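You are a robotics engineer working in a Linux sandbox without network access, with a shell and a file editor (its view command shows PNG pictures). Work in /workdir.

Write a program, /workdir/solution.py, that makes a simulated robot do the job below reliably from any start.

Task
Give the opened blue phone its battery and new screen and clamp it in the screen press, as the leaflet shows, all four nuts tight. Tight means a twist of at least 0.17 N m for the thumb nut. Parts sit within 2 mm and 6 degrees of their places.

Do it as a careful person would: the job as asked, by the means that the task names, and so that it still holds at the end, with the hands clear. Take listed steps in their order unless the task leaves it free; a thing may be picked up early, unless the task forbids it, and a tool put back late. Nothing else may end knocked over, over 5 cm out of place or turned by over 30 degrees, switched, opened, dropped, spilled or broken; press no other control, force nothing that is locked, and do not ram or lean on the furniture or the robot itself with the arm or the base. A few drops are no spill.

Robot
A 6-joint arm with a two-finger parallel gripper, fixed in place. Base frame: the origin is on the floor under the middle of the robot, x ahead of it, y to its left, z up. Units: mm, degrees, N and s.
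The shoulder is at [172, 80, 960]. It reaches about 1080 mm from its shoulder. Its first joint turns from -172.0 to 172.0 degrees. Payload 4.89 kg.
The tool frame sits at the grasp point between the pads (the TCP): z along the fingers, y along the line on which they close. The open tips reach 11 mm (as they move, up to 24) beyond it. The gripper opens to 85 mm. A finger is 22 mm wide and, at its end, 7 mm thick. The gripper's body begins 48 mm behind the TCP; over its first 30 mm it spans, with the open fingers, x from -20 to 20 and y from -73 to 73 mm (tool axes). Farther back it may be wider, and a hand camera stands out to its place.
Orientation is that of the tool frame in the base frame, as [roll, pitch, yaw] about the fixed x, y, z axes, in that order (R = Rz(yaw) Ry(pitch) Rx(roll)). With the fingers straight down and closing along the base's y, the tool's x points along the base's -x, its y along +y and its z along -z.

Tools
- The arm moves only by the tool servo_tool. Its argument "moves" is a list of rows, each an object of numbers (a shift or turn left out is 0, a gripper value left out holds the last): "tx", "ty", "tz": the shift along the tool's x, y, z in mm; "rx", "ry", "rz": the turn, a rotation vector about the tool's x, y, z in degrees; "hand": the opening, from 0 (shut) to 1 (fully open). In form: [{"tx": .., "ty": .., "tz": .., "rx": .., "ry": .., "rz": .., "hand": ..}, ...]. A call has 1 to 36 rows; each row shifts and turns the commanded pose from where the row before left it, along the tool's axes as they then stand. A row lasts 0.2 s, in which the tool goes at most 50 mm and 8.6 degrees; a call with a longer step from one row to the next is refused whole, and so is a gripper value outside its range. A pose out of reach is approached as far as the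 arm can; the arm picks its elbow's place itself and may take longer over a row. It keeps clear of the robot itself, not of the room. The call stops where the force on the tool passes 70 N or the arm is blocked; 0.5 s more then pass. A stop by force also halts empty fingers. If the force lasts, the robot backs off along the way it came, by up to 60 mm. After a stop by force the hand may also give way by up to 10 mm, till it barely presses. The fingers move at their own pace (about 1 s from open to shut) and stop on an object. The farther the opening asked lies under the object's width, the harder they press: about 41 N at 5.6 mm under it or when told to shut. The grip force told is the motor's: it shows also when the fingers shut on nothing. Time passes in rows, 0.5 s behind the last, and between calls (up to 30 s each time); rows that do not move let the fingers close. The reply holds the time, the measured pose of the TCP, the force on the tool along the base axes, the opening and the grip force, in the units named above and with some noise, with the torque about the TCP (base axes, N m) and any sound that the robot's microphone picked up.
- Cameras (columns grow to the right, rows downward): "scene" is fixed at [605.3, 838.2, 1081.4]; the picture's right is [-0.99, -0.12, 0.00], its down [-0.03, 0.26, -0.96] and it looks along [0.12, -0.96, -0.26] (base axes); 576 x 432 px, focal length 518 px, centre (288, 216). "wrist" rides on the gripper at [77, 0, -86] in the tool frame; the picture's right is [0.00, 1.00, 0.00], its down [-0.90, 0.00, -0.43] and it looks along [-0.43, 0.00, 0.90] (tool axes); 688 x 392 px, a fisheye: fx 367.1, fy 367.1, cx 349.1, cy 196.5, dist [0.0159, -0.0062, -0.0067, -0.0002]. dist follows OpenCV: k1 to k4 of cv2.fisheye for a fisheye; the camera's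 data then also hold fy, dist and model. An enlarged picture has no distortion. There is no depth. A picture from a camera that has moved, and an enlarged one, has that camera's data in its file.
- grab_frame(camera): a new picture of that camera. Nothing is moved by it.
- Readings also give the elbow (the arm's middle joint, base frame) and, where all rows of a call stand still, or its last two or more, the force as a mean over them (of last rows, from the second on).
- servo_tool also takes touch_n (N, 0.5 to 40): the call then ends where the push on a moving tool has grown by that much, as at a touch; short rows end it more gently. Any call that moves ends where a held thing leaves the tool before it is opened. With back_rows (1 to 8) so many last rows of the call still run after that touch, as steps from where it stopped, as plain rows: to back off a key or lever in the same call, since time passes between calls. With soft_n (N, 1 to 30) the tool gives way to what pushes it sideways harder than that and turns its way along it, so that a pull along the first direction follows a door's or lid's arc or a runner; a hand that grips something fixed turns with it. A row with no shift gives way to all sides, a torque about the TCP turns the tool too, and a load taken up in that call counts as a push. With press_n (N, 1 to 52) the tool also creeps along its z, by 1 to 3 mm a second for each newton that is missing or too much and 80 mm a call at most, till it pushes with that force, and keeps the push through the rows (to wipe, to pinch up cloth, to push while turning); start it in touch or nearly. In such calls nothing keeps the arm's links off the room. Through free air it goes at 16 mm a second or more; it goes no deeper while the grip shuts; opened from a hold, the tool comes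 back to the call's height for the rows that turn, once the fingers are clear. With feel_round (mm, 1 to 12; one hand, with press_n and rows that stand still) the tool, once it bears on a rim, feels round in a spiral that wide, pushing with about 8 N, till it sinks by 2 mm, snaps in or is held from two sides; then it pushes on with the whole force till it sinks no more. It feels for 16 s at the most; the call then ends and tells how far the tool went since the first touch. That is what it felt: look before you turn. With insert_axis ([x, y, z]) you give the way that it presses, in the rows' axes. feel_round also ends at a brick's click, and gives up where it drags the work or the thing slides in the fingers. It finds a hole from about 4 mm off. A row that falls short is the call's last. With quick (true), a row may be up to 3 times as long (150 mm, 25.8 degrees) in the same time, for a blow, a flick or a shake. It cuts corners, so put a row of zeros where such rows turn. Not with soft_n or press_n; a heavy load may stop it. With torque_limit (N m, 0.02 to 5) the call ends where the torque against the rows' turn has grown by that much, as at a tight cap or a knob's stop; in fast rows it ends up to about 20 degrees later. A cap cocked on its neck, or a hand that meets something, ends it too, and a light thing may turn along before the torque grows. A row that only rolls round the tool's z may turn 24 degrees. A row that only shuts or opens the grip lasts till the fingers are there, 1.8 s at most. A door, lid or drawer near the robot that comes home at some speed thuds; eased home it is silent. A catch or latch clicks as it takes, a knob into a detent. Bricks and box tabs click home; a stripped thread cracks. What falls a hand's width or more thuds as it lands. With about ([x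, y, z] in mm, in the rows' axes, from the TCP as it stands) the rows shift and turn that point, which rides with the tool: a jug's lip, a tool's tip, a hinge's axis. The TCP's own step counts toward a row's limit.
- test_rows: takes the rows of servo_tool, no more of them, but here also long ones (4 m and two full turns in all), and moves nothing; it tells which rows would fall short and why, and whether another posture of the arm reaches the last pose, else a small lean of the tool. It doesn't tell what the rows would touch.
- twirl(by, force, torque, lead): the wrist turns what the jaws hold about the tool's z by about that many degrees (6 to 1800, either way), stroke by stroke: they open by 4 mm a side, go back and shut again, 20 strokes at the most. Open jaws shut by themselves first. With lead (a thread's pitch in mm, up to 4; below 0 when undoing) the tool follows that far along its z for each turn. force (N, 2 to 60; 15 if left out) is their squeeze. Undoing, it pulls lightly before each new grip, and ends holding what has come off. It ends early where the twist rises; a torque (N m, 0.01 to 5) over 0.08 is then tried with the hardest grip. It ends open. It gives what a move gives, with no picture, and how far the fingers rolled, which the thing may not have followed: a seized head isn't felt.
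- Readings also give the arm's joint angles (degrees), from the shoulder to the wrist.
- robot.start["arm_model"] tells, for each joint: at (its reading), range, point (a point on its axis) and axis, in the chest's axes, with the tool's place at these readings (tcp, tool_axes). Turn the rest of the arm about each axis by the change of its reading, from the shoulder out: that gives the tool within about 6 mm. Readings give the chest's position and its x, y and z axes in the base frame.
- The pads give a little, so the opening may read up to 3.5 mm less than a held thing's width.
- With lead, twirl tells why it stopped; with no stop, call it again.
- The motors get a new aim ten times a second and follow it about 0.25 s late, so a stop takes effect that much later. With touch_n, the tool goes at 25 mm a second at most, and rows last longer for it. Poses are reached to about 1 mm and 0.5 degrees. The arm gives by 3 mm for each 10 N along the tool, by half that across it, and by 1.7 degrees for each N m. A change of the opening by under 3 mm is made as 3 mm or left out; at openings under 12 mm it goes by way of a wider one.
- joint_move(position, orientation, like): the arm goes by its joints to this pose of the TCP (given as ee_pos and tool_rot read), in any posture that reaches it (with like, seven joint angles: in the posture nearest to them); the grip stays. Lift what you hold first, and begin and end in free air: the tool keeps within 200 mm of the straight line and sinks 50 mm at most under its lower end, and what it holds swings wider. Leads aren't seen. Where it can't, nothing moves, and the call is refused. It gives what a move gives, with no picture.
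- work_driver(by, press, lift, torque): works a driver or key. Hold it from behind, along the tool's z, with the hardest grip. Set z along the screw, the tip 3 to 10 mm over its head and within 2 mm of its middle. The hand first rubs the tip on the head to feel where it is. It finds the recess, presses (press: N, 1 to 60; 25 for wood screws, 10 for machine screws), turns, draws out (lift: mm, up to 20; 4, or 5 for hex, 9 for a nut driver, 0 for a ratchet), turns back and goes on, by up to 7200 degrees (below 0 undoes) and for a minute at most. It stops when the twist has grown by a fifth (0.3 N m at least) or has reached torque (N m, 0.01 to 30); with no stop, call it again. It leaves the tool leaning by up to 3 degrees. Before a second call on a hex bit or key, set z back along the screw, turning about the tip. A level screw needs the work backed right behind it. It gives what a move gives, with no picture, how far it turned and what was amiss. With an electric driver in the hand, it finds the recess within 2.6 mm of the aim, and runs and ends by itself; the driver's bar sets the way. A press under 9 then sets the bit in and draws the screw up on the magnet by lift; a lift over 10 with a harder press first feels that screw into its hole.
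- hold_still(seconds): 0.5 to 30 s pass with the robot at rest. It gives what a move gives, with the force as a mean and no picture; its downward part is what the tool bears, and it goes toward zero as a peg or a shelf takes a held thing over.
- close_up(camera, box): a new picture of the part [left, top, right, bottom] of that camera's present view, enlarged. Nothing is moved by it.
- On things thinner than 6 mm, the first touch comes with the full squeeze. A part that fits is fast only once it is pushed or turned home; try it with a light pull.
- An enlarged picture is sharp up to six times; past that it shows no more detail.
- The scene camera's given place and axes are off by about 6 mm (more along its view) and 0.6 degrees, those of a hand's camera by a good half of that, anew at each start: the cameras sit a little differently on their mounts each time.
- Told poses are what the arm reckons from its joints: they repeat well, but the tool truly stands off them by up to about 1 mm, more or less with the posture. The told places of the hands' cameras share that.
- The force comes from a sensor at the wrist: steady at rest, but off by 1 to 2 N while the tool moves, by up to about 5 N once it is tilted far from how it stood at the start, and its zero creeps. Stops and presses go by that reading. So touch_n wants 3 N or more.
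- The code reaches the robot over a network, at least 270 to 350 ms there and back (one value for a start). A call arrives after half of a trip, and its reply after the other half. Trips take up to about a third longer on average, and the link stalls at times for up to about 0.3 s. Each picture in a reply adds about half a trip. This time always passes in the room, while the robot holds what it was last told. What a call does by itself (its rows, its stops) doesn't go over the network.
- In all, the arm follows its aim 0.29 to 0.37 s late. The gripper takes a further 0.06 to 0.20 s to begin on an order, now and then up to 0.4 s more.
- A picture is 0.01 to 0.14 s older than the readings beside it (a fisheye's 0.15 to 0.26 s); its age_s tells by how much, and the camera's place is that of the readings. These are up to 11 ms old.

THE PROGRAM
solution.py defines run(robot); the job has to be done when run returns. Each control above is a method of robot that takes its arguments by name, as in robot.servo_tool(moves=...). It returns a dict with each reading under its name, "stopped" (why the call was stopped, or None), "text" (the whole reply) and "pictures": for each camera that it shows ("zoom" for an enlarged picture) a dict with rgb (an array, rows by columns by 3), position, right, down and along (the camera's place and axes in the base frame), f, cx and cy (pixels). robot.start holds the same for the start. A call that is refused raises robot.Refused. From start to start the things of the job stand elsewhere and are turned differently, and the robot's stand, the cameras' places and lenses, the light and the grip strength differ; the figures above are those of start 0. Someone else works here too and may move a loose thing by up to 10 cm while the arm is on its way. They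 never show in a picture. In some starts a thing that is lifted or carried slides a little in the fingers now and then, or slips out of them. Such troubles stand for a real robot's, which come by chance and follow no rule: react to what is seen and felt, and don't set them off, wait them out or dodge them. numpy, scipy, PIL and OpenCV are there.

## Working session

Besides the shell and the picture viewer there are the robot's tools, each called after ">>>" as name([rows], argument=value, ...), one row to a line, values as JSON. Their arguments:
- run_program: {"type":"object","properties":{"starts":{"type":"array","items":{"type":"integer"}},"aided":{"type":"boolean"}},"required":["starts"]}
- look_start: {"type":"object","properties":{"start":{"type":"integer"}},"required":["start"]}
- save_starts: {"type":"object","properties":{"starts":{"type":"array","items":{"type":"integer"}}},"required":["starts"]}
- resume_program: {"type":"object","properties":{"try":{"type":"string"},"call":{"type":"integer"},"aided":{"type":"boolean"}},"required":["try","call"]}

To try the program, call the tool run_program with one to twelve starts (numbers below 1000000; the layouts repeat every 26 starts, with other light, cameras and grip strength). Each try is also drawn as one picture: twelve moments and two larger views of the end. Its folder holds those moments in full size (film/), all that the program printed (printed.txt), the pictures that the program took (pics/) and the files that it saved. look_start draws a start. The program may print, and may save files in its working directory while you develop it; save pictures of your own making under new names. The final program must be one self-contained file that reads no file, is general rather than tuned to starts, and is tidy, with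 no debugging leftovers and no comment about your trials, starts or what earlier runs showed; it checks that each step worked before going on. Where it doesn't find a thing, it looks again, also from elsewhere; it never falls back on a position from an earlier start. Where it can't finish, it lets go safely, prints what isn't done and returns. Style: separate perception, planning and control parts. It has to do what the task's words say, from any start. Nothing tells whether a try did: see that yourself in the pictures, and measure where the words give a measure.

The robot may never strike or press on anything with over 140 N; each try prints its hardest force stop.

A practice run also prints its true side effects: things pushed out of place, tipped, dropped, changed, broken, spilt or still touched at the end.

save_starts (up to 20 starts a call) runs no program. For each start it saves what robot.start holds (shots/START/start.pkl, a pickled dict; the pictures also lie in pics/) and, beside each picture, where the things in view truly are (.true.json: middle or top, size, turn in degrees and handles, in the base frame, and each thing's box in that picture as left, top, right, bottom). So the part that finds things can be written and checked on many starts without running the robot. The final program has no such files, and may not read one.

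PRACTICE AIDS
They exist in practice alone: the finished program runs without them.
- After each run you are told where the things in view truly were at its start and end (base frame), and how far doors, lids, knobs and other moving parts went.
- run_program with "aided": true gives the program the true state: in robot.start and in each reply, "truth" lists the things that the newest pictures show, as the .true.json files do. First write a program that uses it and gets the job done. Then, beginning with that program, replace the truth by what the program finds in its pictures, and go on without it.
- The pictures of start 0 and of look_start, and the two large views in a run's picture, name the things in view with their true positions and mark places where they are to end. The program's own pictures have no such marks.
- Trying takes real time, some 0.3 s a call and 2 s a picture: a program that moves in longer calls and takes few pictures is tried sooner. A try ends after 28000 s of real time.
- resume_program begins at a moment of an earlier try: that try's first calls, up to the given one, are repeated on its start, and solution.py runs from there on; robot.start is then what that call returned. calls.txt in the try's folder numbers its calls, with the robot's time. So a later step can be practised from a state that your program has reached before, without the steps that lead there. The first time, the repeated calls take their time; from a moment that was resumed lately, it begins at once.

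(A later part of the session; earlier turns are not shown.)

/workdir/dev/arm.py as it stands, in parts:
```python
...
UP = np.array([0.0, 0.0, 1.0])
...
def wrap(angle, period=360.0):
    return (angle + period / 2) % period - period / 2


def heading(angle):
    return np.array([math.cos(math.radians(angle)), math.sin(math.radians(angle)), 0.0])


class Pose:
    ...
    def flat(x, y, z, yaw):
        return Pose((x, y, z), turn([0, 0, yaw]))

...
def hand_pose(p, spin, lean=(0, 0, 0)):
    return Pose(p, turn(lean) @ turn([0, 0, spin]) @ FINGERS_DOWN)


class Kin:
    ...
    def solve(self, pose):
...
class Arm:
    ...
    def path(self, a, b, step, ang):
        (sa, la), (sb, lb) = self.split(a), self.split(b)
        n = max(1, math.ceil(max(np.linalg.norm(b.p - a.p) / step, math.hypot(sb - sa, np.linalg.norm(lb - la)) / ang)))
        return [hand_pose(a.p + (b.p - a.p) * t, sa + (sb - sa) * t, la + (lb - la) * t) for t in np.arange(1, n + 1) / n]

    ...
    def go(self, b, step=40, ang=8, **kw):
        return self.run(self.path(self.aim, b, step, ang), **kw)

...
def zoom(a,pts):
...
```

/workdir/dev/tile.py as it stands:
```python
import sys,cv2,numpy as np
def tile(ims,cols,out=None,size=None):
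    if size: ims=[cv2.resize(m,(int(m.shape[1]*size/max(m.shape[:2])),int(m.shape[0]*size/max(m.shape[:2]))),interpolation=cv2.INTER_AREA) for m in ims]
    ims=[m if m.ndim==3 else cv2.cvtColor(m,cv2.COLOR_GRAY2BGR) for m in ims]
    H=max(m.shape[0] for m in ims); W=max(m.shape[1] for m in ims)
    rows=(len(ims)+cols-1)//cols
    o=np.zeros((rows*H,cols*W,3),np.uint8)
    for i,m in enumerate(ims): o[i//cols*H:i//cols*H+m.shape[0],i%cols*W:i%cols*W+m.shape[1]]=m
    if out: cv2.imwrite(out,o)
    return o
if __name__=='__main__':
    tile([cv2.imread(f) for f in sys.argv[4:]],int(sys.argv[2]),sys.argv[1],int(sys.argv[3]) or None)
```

>>> run_program(starts=[0])

```text
start 0: the program ran to its end; ended at 95 s after 56 calls; force stops 0; side effects: none; picture: runs/009_start0/film.png
truly, at the start (base frame, mm): press base middle [818.0, -50.0, 775.0], turned -95.0 degrees; end stop middle [840.0, -169.0, 757.0], turned 169.0 degrees; end stop middle [926.0, -177.0, 757.0], turned -101.0 degrees; thick pad middle [873.0, 68.0, 746.0], turned 86.0 degrees; top pad middle [683.0, 99.0, 746.0], turned -101.0 degrees; opened phone middle [907.0, 158.0, 746.0], turned -94.0 degrees; flat battery middle [682.0, 290.0, 756.0], turned -91.0 degrees; new screen middle [680.0, 204.0, 755.0], turned -91.0 degrees; press plate middle [889.0, 268.0, 746.0], turned -129.0 degrees; clamp bar middle [841.0, -306.0, 747.0], turned -65.0 degrees; clamp bar middle [907.0, -288.0, 747.0], turned 103.0 degrees; thumb nut middle [629.0, -313.0, 749.0], turned 128.0 degrees; thumb nut middle [731.0, -285.0, 749.0], turned 32.0 degrees; thumb nut middle [687.0, -125.0, 749.0], turned 155.0 degrees; thumb nut middle [749.0, -213.0, 749.0], turned -145.0 degrees;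 zoom lens middle [690.0, -554.0, 789.0], turned -90.0 degrees
truly, at the end (base frame, mm): press base middle [818.0, -50.0, 775.0], turned -95.0 degrees; end stop middle [840.0, -169.0, 757.0], turned 169.0 degrees; end stop middle [926.0, -177.0, 757.0], turned -101.0 degrees; thick pad middle [873.0, 68.0, 746.0], turned 86.0 degrees; top pad middle [683.0, 99.0, 746.0], turned -101.0 degrees; opened phone middle [907.0, 158.0, 746.0], turned -94.0 degrees; flat battery middle [682.0, 290.0, 756.0], turned -91.0 degrees; new screen middle [680.0, 204.0, 755.0], turned -91.0 degrees; press plate middle [889.0, 268.0, 746.0], turned -129.0 degrees; clamp bar middle [841.0, -306.0, 747.0], turned -65.0 degrees; clamp bar middle [907.0, -288.0, 747.0], turned 103.0 degrees; thumb nut middle [629.0, -313.0, 749.0], turned 128.0 degrees; thumb nut middle [731.0, -285.0, 749.0], turned 32.0 degrees; thumb nut middle [687.0, -125.0, 749.0], turned 155.0 degrees; thumb nut middle [749.0, -213.0, 749.0], turned -145.0 degrees; leaflet middle [1130.0, -9.0, 875.0], turned -90.0 degrees
0. 0.] | total [ 1.06 -0.02  0.1 ]
tx-.15 [0. 0. 0.] [0. 0. 0.] | total [ 1.06 -0.02  0.1 ]
tx-.15 [0. 0. 0.] [0. 0. 0.] | total [ 1.06 -0.02  0.1 ]
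tx-.15 [0. 0. 0.] [0. 0. 0.] | total [ 1.06 -0.02  0.1 ]
tx-.15 [-0.74 -0.36  0.  ] [0. 0. 0.] | total [ 0.32 -0.38  0.1 ]
tx-.15 [ 0.   0.  -0.1] [0. 0. 0.] | total [ 0.32 -0.38  0.  ]
tx-.15 [0. 0. 0.] [0. 0. 0.] | total [ 0.32 -0.38  0.  ]
tx-.15 [0. 0. 0.] [0. 0. 0.] | total [ 0.32 -0.38  0.  ]
tx-.15 [0. 0. 0.] [0. 0. 0.] | total [ 0.32 -0.38  0.  ]
tx-.15 [0. 0. 0.] [0. 0. 0.] | total [ 0.32 -0.38  0.  ]
ty3.3 [-0.13  3.28  0.3 ] [0. 0. 0.] | total [0.19 2.89 0.3 ]
ty-3.0 [-0.25 -2.82 -0.2 ] [0. 0. 0.] | total [-0.06  0.08  0.1 ]
ty5.4 [ 0.44  4.93 -0.1 ] [0. 0. 0.] | total [0.38 5.01 0.  ]
ty-5.0 [-0.29 -4.8   0.1 ] [0. 0. 0.] | total [0.09 0.21 0.1 ]
ty10.25 [-0.24 10.88  0.  ] [0. 0. 0.] | total [-0.15 11.09  0.1 ]
ty-10 [  0.04 -10.65   0.1 ] [0. 0. 0.] | total [-0.1   0.44  0.2 ]
ty1.3 [0.14 1.55 0.  ] [0. 0. 0.] | total [0.04 1.98 0.2 ]
ty1.3 [-0.36  0.74  0.1 ] [0. 0. 0.] | total [-0.32  2.73  0.3 ]
ty1.3 [ 0.32  1.18 -0.1 ] [0. 0. 0.] | total [-0.01  3.91  0.2 ]
pair [0.45 1.03 0.1 ] [0. 0. 0.] | total [0.44 4.93 0.3 ]
pair [-0.5  -0.03 -0.1 ] [0. 0. 0.] | total [-0.06  4.9   0.2 ]
pair [ 0.87 -0.57 -0.1 ] [0. 0. 0.] | total [0.81 4.33 0.1 ]
wiggle [-0.18  0.37  0.2 ] [ 0.  -0.  -0.1] | total [0.63 4.7  0.3 ]
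wiggle [ 0.34  0.68 -0.3 ] [ 0.1 -0.  -0.1] | total [0.98 5.38 0.  ]
wiggle [-0.36 -0.04  0.5 ] [ 0.  -0.1  0.2] | total [0.62 5.34 0.5 ]
wiggle [-0.06  0.08 -0.2 ] [0.  0.  0.2] | total [0.55 5.42 0.3 ]
about [-0.  -0.  -0.2] [0.  0.  1.7] | total [0.55 5.42 0.1 ]
back [0.  0.  0.1] [-0.  -0.  -2.2] | total [0.55 5.42 0.2 ]
about [0. 0. 0.] [0.  0.  2.1] | total [0.55 5.42 0.2 ]
back [-0.06  0.08 -0.  ] [-0.  -0.  -1.8] | total [0.49 5.49 0.2 ]
about [ 0.37 -0.6  -0.1 ] [0.  0.  2.1] | total [0.86 4.89 0.1 ]
back [0. 0. 0.] [-0. -0. -2.] | total [0.86 4.89 0.1 ]
about [0. 0. 0.] [0.  0.  1.7] | total [0.86 4.89 0.1 ]
back [-0.06  0.08 -0.  ] [-0.  -0.  -1.7] | total [0.8  4.97 0.1 ]
rz3.2 [0. 0. 0.] [0.01 0.01 3.  ] | total [0.8  4.97 0.1 ]
rz-3.0 [0. 0. 0.] [-0.01 -0.01 -3.  ] | total [0.8  4.97 0.1 ]
rz5.2 [0. 0. 0.] [0.01 0.01 5.1 ] | total [0.8  4.97 0.1 ]
rz-5.0 [0. 0. 0.] [-0.01 -0.01 -4.8 ] | total [0.8  4.97 0.1 ]
rz1.2 [0. 0. 0.] [0. 0. 1.] | total [0.8  4.97 0.1 ]
rz1.2 [-0.06  0.08 -0.  ] [0.  0.  1.5] | total [0.73 5.05 0.1 ]
rz1.2 [0. 0. 0.] [0. 0. 1.] | total [0.73 5.05 0.1 ]
```

```bash
cd /workdir; cat runs/009_start0/printed.txt
```

```text
tx.15 [-0.28  0.03  0.  ] [0. 0. 0.] | total [-0.28  0.03  0.  ]
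tx.15 [0. 0. 0.] [0. 0. 0.] | total [-0.28  0.03  0.  ]
tx.15 [0. 0. 0.] [0. 0. 0.] | total [-0.28  0.03  0.  ]
tx.15 [0. 0. 0.] [0. 0. 0.] | total [-0.28  0.03  0.  ]
tx.15 [0. 0. 0.] [0. 0. 0.] | total [-0.28  0.03  0.  ]
tx.15 [0. 0. 0.] [0. 0. 0.] | total [-0.28  0.03  0.  ]
tx.15 [0. 0. 0.] [0. 0. 0.] | total [-0.28  0.03  0.  ]
tx.15 [ 1.41 -0.13  0.2 ] [0. 0. 0.] | total [ 1.13 -0.1   0.2 ]
tx.15 [-0.06  0.08 -0.1 ] [0. 0. 0.] | total [ 1.06 -0.02  0.1 ]
tx.15 [0. 0. 0.] [0. 0. 0.] | total [ 1.06 -0.02  0.1 ]
tx.15 [0. 0. 0.] [0. 0. 0.] | total [ 1.06 -0.02  0.1 ]
tx.15 [0. 0. 0.] [0. 0. 0.] | total [ 1.06 -0.02  0.1 ]
tx-.15 [0. 0. 0.] [0. 0. 0.] | total [ 1.06 -0.02  0.1 ]
tx-.15 [0. 0. 0.] [0. 0. 0.] | total [ 1.06 -0.02  0.1 ]
tx-.15 [0. 0. 0.] [0. 0. 0.] | total [ 1.06 -0.02  0.1 ]
tx-.15 [0. 0. 0.] [0. 0. 0.] | total [ 1.06 -0.02  0.1 ]
tx-.15 [0. 0. 0.] [0. 0. 0.] | total [ 1.06 -0.02  0.1 ]
tx-.15 [0. 0. 0.] [0. 0. 0.] | total [ 1.06 -0.02  0.1 ]
tx-.15 [-0.74 -0.36  0.  ] [0. 0. 0.] | total [ 0.32 -0.38  0.1 ]
tx-.15 [ 0.   0.  -0.1] [0. 0. 0.] | total [ 0.32 -0.38  0.  ]
tx-.15 [0. 0. 0.] [0. 0. 0.] | total [ 0.32 -0.38  0.  ]
tx-.15 [0. 0. 0.] [0. 0. 0.] | total [ 0.32 -0.38  0.  ]
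tx-.15 [0. 0. 0.] [0. 0. 0.] | total [ 0.32 -0.38  0.  ]
tx-.15 [0. 0. 0.] [0. 0. 0.] | total [ 0.32 -0.38  0.  ]
ty3.3 [-0.13  3.28  0.3 ] [0. 0. 0.] | total [0.19 2.89 0.3 ]
ty-3.0 [-0.25 -2.82 -0.2 ] [0. 0. 0.] | total [-0.06  0.08  0.1 ]
ty5.4 [ 0.44  4.93 -0.1 ] [0. 0. 0.] | total [0.38 5.01 0.  ]
ty-5.0 [-0.29 -4.8   0.1 ] [0. 0. 0.] | total [0.09 0.21 0.1 ]
ty10.25 [-0.24 10.88  0.  ] [0. 0. 0.] | total [-0.15 11.09  0.1 ]
ty-10 [  0.04 -10.65   0.1 ] [0. 0. 0.] | total [-0.1   0.44  0.2 ]
ty1.3 [0.14 1.55 0.  ] [0. 0. 0.] | total [0.04 1.98 0.2 ]
ty1.3 [-0.36  0.74  0.1 ] [0. 0. 0.] | total [-0.32  2.73  0.3 ]
ty1.3 [ 0.32  1.18 -0.1 ] [0. 0. 0.] | total [-0.01  3.91  0.2 ]
pair [0.45 1.03 0.1 ] [0. 0. 0.] | total [0.44 4.93 0.3 ]
pair [-0.5  -0.03 -0.1 ] [0. 0. 0.] | total [-0.06  4.9   0.2 ]
pair [ 0.87 -0.57 -0.1 ] [0. 0. 0.] | total [0.81 4.33 0.1 ]
wiggle [-0.18  0.37  0.2 ] [ 0.  -0.  -0.1] | total [0.63 4.7  0.3 ]
wiggle [ 0.34  0.68 -0.3 ] [ 0.1 -0.  -0.1] | total [0.98 5.38 0.  ]
wiggle [-0.36 -0.04  0.5 ] [ 0.  -0.1  0.2] | total [0.62 5.34 0.5 ]
wiggle [-0.06  0.08 -0.2 ] [0.  0.  0.2] | total [0.55 5.42 0.3 ]
about [-0.  -0.  -0.2] [0.  0.  1.7] | total [0.55 5.42 0.1 ]
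back [0.  0.  0.1] [-0.  -0.  -2.2] | total [0.55 5.42 0.2 ]
about [0. 0. 0.] [0.  0.  2.1] | total [0.55 5.42 0.2 ]
back [-0.06  0.08 -0.  ] [-0.  -0.  -1.8] | total [0.49 5.49 0.2 ]
about [ 0.37 -0.6  -0.1 ] [0.  0.  2.1] | total [0.86 4.89 0.1 ]
back [0. 0. 0.] [-0. -0. -2.] | total [0.86 4.89 0.1 ]
about [0. 0. 0.] [0.  0.  1.7] | total [0.86 4.89 0.1 ]
back [-0.06  0.08 -0.  ] [-0.  -0.  -1.7] | total [0.8  4.97 0.1 ]
rz3.2 [0. 0. 0.] [0.01 0.01 3.  ] | total [0.8  4.97 0.1 ]
rz-3.0 [0. 0. 0.] [-0.01 -0.01 -3.  ] | total [0.8  4.97 0.1 ]
rz5.2 [0. 0. 0.] [0.01 0.01 5.1 ] | total [0.8  4.97 0.1 ]
rz-5.0 [0. 0. 0.] [-0.01 -0.01 -4.8 ] | total [0.8  4.97 0.1 ]
rz1.2 [0. 0. 0.] [0. 0. 1.] | total [0.8  4.97 0.1 ]
rz1.2 [-0.06  0.08 -0.  ] [0.  0.  1.5] | total [0.73 5.05 0.1 ]
rz1.2 [0. 0. 0.] [0. 0. 1.] | total [0.73 5.05 0.1 ]
```

```bash
cd /workdir; cat dev/arm.py > solution.py; cat >> solution.py <<'E'
import pickle
def run(robot):
    a=Arm(robot); O=a.kin.origin
    T=[t for t in robot.start['truth'] if t['name'] not in('zoom lens','air nozzle','leaflet')]
    sc=robot.start['pictures']['scene']
    c=sc['position']+sc['along']*(742-sc['position'][2])/sc['along'][2]
    t=[t for t in T if t['name']=='press base'][0]
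    B=Pose.flat(*t['centre'][:2],754,t['yaw'])
    azb=math.degrees(math.atan2(B.p[1]-O[1],B.p[0]-O[0]))
    az=math.degrees(math.atan2(c[1]-O[1],c[0]-O[0]))
    print('scene aim',c.round(),az,azb)
    D=dict(survey=[],cal=[],parts=[],truth=T,start=robot.start)
    def full():
        p=robot.grab_frame(camera='wrist')['pictures']['wrist']; p['tool']=(a.pose.p,a.pose.R); p['width']=a.reply['grip_width']; return p
    for da in (-17,0,17):
        s=azb+da-3
        P=O+heading(s)*660; P[2]=1080
        a.go(hand_pose(P,s),rest=2); D['survey'].append(full())
    pts=B([[x,y,z] for x in(-66,66) for y in(-96,96) for z in (0,)])
    r0=math.hypot(*(B.p-O)[:2])
    for s,h,off,lean in [(0,150,0,0),(100,150,0,0),(-100,150,0,0),(155,150,0,0),(0,120,30,15)]:
        a.go(hand_pose(B.p+UP*h+heading(azb)*off,azb-9+s,-lean*heading(azb+90)),rest=2)
        D['cal'].append(zoom(a,pts))
    for t in T:
        if t['name'] in('press base','parts board'): continue
        P=Pose.flat(*t['centre'][:2],t['foot_top_z'][1],t['yaw']); sx,sy,sz=t['size']
        azp=math.degrees(math.atan2(P.p[1]-O[1],P.p[0]-O[0]))
        s=t['yaw']+(90 if sy>sx else 0); s=azp-8+wrap(s-azp+8,180)
        if t['name']=='thumb nut': s=azp
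        g=hand_pose(P.p+UP*120,s)
        if a.kin.solve(g)[1]<8:
            q=O+heading(azp)*(math.hypot(*(P.p-O)[:2])-110); q[2]=900
            g=hand_pose(q,azp,-20*heading(azp+90))
        a.go(g,rest=2)
        D['parts'].append((t,zoom(a,P([[x*(sx/2+12),y*(sy/2+12),z] for x in(-1,1) for y in(-1,1) for z in(0,-sz)]))))
    pickle.dump(D,open('data.pkl','wb'))
E
```

```text
(no output)
```

>>> run_program(starts=[0,2,7,23], aided=true)

```text
start 0: the program ran to its end; ended at 83 s after 44 calls; force stops 0; side effects: none; picture: runs/010_start0/film.png
truly, at the start (base frame, mm): press base middle [818.0, -50.0, 775.0], turned -95.0 degrees; end stop middle [840.0, -169.0, 757.0], turned 169.0 degrees; end stop middle [926.0, -177.0, 757.0], turned -101.0 degrees; thick pad middle [873.0, 68.0, 746.0], turned 86.0 degrees; top pad middle [683.0, 99.0, 746.0], turned -101.0 degrees; opened phone middle [907.0, 158.0, 746.0], turned -94.0 degrees; flat battery middle [682.0, 290.0, 756.0], turned -91.0 degrees; new screen middle [680.0, 204.0, 755.0], turned -91.0 degrees; press plate middle [889.0, 268.0, 746.0], turned -129.0 degrees; clamp bar middle [841.0, -306.0, 747.0], turned -65.0 degrees; clamp bar middle [907.0, -288.0, 747.0], turned 103.0 degrees; thumb nut middle [629.0, -313.0, 749.0], turned 128.0 degrees; thumb nut middle [731.0, -285.0, 749.0], turned 32.0 degrees; thumb nut middle [687.0, -125.0, 749.0], turned 155.0 degrees; thumb nut middle [749.0, -213.0, 749.0], turned -145.0 degrees; zoom lens middle [690.0, -554.0, 789.0], turned -90.0 degrees
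truly, at the end (base frame, mm): press base middle [818.0, -50.0, 775.0], turned -95.0 degrees; end stop middle [840.0, -169.0, 757.0], turned 169.0 degrees; end stop middle [926.0, -177.0, 757.0], turned -101.0 degrees; thick pad middle [873.0, 68.0, 746.0], turned 86.0 degrees; top pad middle [683.0, 99.0, 746.0], turned -101.0 degrees; opened phone middle [907.0, 158.0, 746.0], turned -94.0 degrees; flat battery middle [682.0, 290.0, 756.0], turned -91.0 degrees; new screen middle [680.0, 204.0, 755.0], turned -91.0 degrees; press plate middle [889.0, 268.0, 746.0], turned -129.0 degrees; clamp bar middle [841.0, -306.0, 747.0], turned -65.0 degrees; clamp bar middle [907.0, -288.0, 747.0], turned 103.0 degrees; thumb nut middle [629.0, -313.0, 749.0], turned 128.0 degrees; thumb nut middle [731.0, -285.0, 749.0], turned 32.0 degrees; thumb nut middle [687.0, -125.0, 749.0], turned 155.0 degrees; thumb nut middle [749.0, -213.0, 749.0], turned -145.0 degrees; lens arm middle [856.0, -528.0, 753.0], turned -90.0 degrees
scene aim [ 754. -400.  742.] -29.911528887798262 -3.7664115640502107

start 2: the program ran to its end; ended at 87 s after 44 calls; force stops 0; side effects: none; picture: runs/010_start2/film.png
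truly, at the start (base frame, mm): press base middle [783.0, -90.0, 775.0], turned -89.0 degrees; end stop middle [852.0, -385.0, 757.0], turned -170.0 degrees; end stop middle [1050.0, -275.0, 757.0], turned -102.0 degrees; thick pad middle [847.0, 59.0, 746.0], turned -97.0 degrees; top pad middle [617.0, -120.0, 746.0], turned -13.0 degrees; opened phone middle [826.0, 161.0, 746.0], turned -89.0 degrees; flat battery middle [644.0, 290.0, 756.0], turned -89.0 degrees; new screen middle [645.0, 204.0, 755.0], turned -89.0 degrees; press plate middle [857.0, 270.0, 746.0], turned 127.0 degrees; clamp bar middle [706.0, -264.0, 747.0], turned 80.0 degrees; clamp bar middle [954.0, -291.0, 747.0], turned 169.0 degrees; thumb nut middle [576.0, -217.0, 749.0], turned -24.0 degrees; thumb nut middle [864.0, -312.0, 749.0], turned 80.0 degrees; thumb nut middle [690.0, 91.0, 749.0], turned -93.0 degrees; thumb nut middle [811.0, -210.0, 749.0], turned -62.0 degrees
truly, at the end (base frame, mm): press base middle [783.0, -90.0, 775.0], turned -89.0 degrees; end stop middle [852.0, -385.0, 757.0], turned -170.0 degrees; end stop middle [1050.0, -275.0, 757.0], turned -102.0 degrees; thick pad middle [847.0, 59.0, 746.0], turned -97.0 degrees; top pad middle [617.0, -120.0, 746.0], turned -13.0 degrees; opened phone middle [826.0, 161.0, 746.0], turned -89.0 degrees; flat battery middle [644.0, 290.0, 756.0], turned -89.0 degrees; new screen middle [645.0, 204.0, 755.0], turned -89.0 degrees; press plate middle [857.0, 270.0, 746.0], turned 127.0 degrees; clamp bar middle [706.0, -264.0, 747.0], turned 80.0 degrees; clamp bar middle [954.0, -291.0, 747.0], turned 169.0 degrees; thumb nut middle [576.0, -217.0, 749.0], turned -24.0 degrees; thumb nut middle [864.0, -312.0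, 749.0], turned 80.0 degrees; thumb nut middle [690.0, 91.0, 749.0], turned -93.0 degrees; thumb nut middle [811.0, -210.0, 749.0], turned -62.0 degrees; lens arm middle [806.0, -528.0, 753.0], turned -90.0 degrees
scene aim [ 852. -328.  742.] -22.47959329843257 -7.105503099928492

start 7: the program ran to its end; ended at 87 s after 44 calls; force stops 0; side effects: none; picture: runs/010_start7/film.png
truly, at the start (base frame, mm): press base middle [552.0, -548.0, 775.0], turned -136.0 degrees; end stop middle [663.0, -640.0, 757.0], turned 176.0 degrees; end stop middle [375.0, -839.0, 757.0], turned -47.0 degrees; thick pad middle [674.0, -497.0, 746.0], turned -145.0 degrees; top pad middle [547.0, -378.0, 746.0], turned -134.0 degrees; opened phone middle [765.0, -436.0, 746.0], turned -136.0 degrees; flat battery middle [683.0, -226.0, 756.0], turned -119.0 degrees; new screen middle [642.0, -301.0, 755.0], turned -119.0 degrees; press plate middle [848.0, -372.0, 746.0], turned -150.0 degrees; clamp bar middle [396.0, -443.0, 747.0], turned 7.0 degrees; clamp bar middle [306.0, -557.0, 747.0], turned -145.0 degrees; thumb nut middle [402.0, -642.0, 749.0], turned 162.0 degrees; thumb nut middle [551.0, -707.0, 749.0], turned -101.0 degrees; thumb nut middle [358.0, -716.0, 749.0], turned -80.0 degrees; thumb nut middle [467.0, -684.0, 749.0], turned 34.0 degrees
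truly, at the end (base frame, mm): press base middle [552.0, -548.0, 775.0], turned -136.0 degrees; end stop middle [663.0, -640.0, 757.0], turned 176.0 degrees; end stop middle [375.0, -839.0, 757.0], turned -47.0 degrees; thick pad middle [674.0, -497.0, 746.0], turned -145.0 degrees; top pad middle [547.0, -378.0, 746.0], turned -134.0 degrees; opened phone middle [765.0, -436.0, 746.0], turned -136.0 degrees; flat battery middle [683.0, -226.0, 756.0], turned -119.0 degrees; new screen middle [642.0, -301.0, 755.0], turned -119.0 degrees; press plate middle [848.0, -372.0, 746.0], turned -150.0 degrees; clamp bar middle [396.0, -443.0, 747.0], turned 7.0 degrees; clamp bar middle [306.0, -557.0, 747.0], turned -145.0 degrees; thumb nut middle [402.0, -642.0, 749.0], turned 162.0 degrees; thumb nut middle [551.0, -707.0, 749.0], turned -101.0 degrees; thumb nut middle [358.0, -716.0, 749.0], turned -80.0 degrees; thumb nut middle [467.0, -684.0, 749.0], turned 34.0 degrees; lens arm middle [232.0, -908.0, 753.0], turned -135.0 degrees
scene aim [ 428. -706.  742.] -62.46238174963406 -48.076392275222126

start 23: the program ran to its end; ended at 79 s after 44 calls; force stops 0; side effects: none; picture: runs/010_start23/film.png
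truly, at the start (base frame, mm): press base middle [819.0, -148.0, 775.0], turned -93.0 degrees; end stop middle [787.0, -360.0, 757.0], turned 168.0 degrees; end stop middle [906.0, -407.0, 757.0], turned 91.0 degrees; thick pad middle [898.0, -27.0, 746.0], turned -88.0 degrees; top pad middle [706.0, -15.0, 746.0], turned -102.0 degrees; opened phone middle [867.0, 68.0, 746.0], turned -91.0 degrees; flat battery middle [687.0, 184.0, 756.0], turned -83.0 degrees; new screen middle [697.0, 99.0, 755.0], turned -83.0 degrees; press plate middle [947.0, 158.0, 746.0], turned -85.0 degrees; clamp bar middle [614.0, -327.0, 747.0], turned -96.0 degrees; clamp bar middle [654.0, -479.0, 747.0], turned 109.0 degrees; thumb nut middle [964.0, -463.0, 749.0], turned -52.0 degrees; thumb nut middle [674.0, -193.0, 749.0], turned -99.0 degrees; thumb nut middle [859.0, -291.0, 749.0], turned -115.0 degrees; thumb nut middle [762.0, -433.0, 749.0], turned 114.0 degrees
truly, at the end (base frame, mm): press base middle [819.0, -148.0, 775.0], turned -93.0 degrees; end stop middle [787.0, -360.0, 757.0], turned 168.0 degrees; end stop middle [906.0, -407.0, 757.0], turned 91.0 degrees; thick pad middle [898.0, -27.0, 746.0], turned -88.0 degrees; top pad middle [706.0, -15.0, 746.0], turned -102.0 degrees; opened phone middle [867.0, 68.0, 746.0], turned -91.0 degrees; flat battery middle [687.0, 184.0, 756.0], turned -83.0 degrees; new screen middle [697.0, 99.0, 755.0], turned -83.0 degrees; press plate middle [947.0, 158.0, 746.0], turned -85.0 degrees; clamp bar middle [614.0, -327.0, 747.0], turned -96.0 degrees; clamp bar middle [654.0, -479.0, 747.0], turned 109.0 degrees; thumb nut middle [964.0, -463.0, 749.0], turned -52.0 degrees; thumb nut middle [674.0, -193.0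, 749.0], turned -99.0 degrees; thumb nut middle [859.0, -291.0, 749.0], turned -115.0 degrees; thumb nut middle [762.0, -433.0, 749.0], turned 114.0 degrees; lens arm middle [856.0, -628.0, 753.0], turned -90.0 degrees
scene aim [1213.  311.  742.] 15.074686143883799 -11.038280373774837
```

```bash
cd /workdir; ls runs; cat > /tmp/a.py <<'E'
import pickle,glob,sys,cv2
sys.path.insert(0,'dev')
from tile import tile
fs=sorted(glob.glob('runs/*/data.pkl'))
S=[];P=[]
for f in fs:
    D=pickle.load(open(f,'rb'))
    S+=[p['rgb'][:,:,::-1] for p in D['survey']]
    P+=[p['rgb'][:,:,::-1] for t,p in D['parts']][:14]+[D['cal'][0]['rgb'][:,:,::-1],D['cal'][1]['rgb'][:,:,::-1]]
tile(S,3,'/tmp/a.png',600); tile(P,8,'/tmp/b.png',230)
E
python3 /tmp/a.py
```

```text
002_start1
004_start0
005_start0
006_start0
007_start0
008_start0
009_start0
010_start0
010_start2
010_start23
010_start7
```

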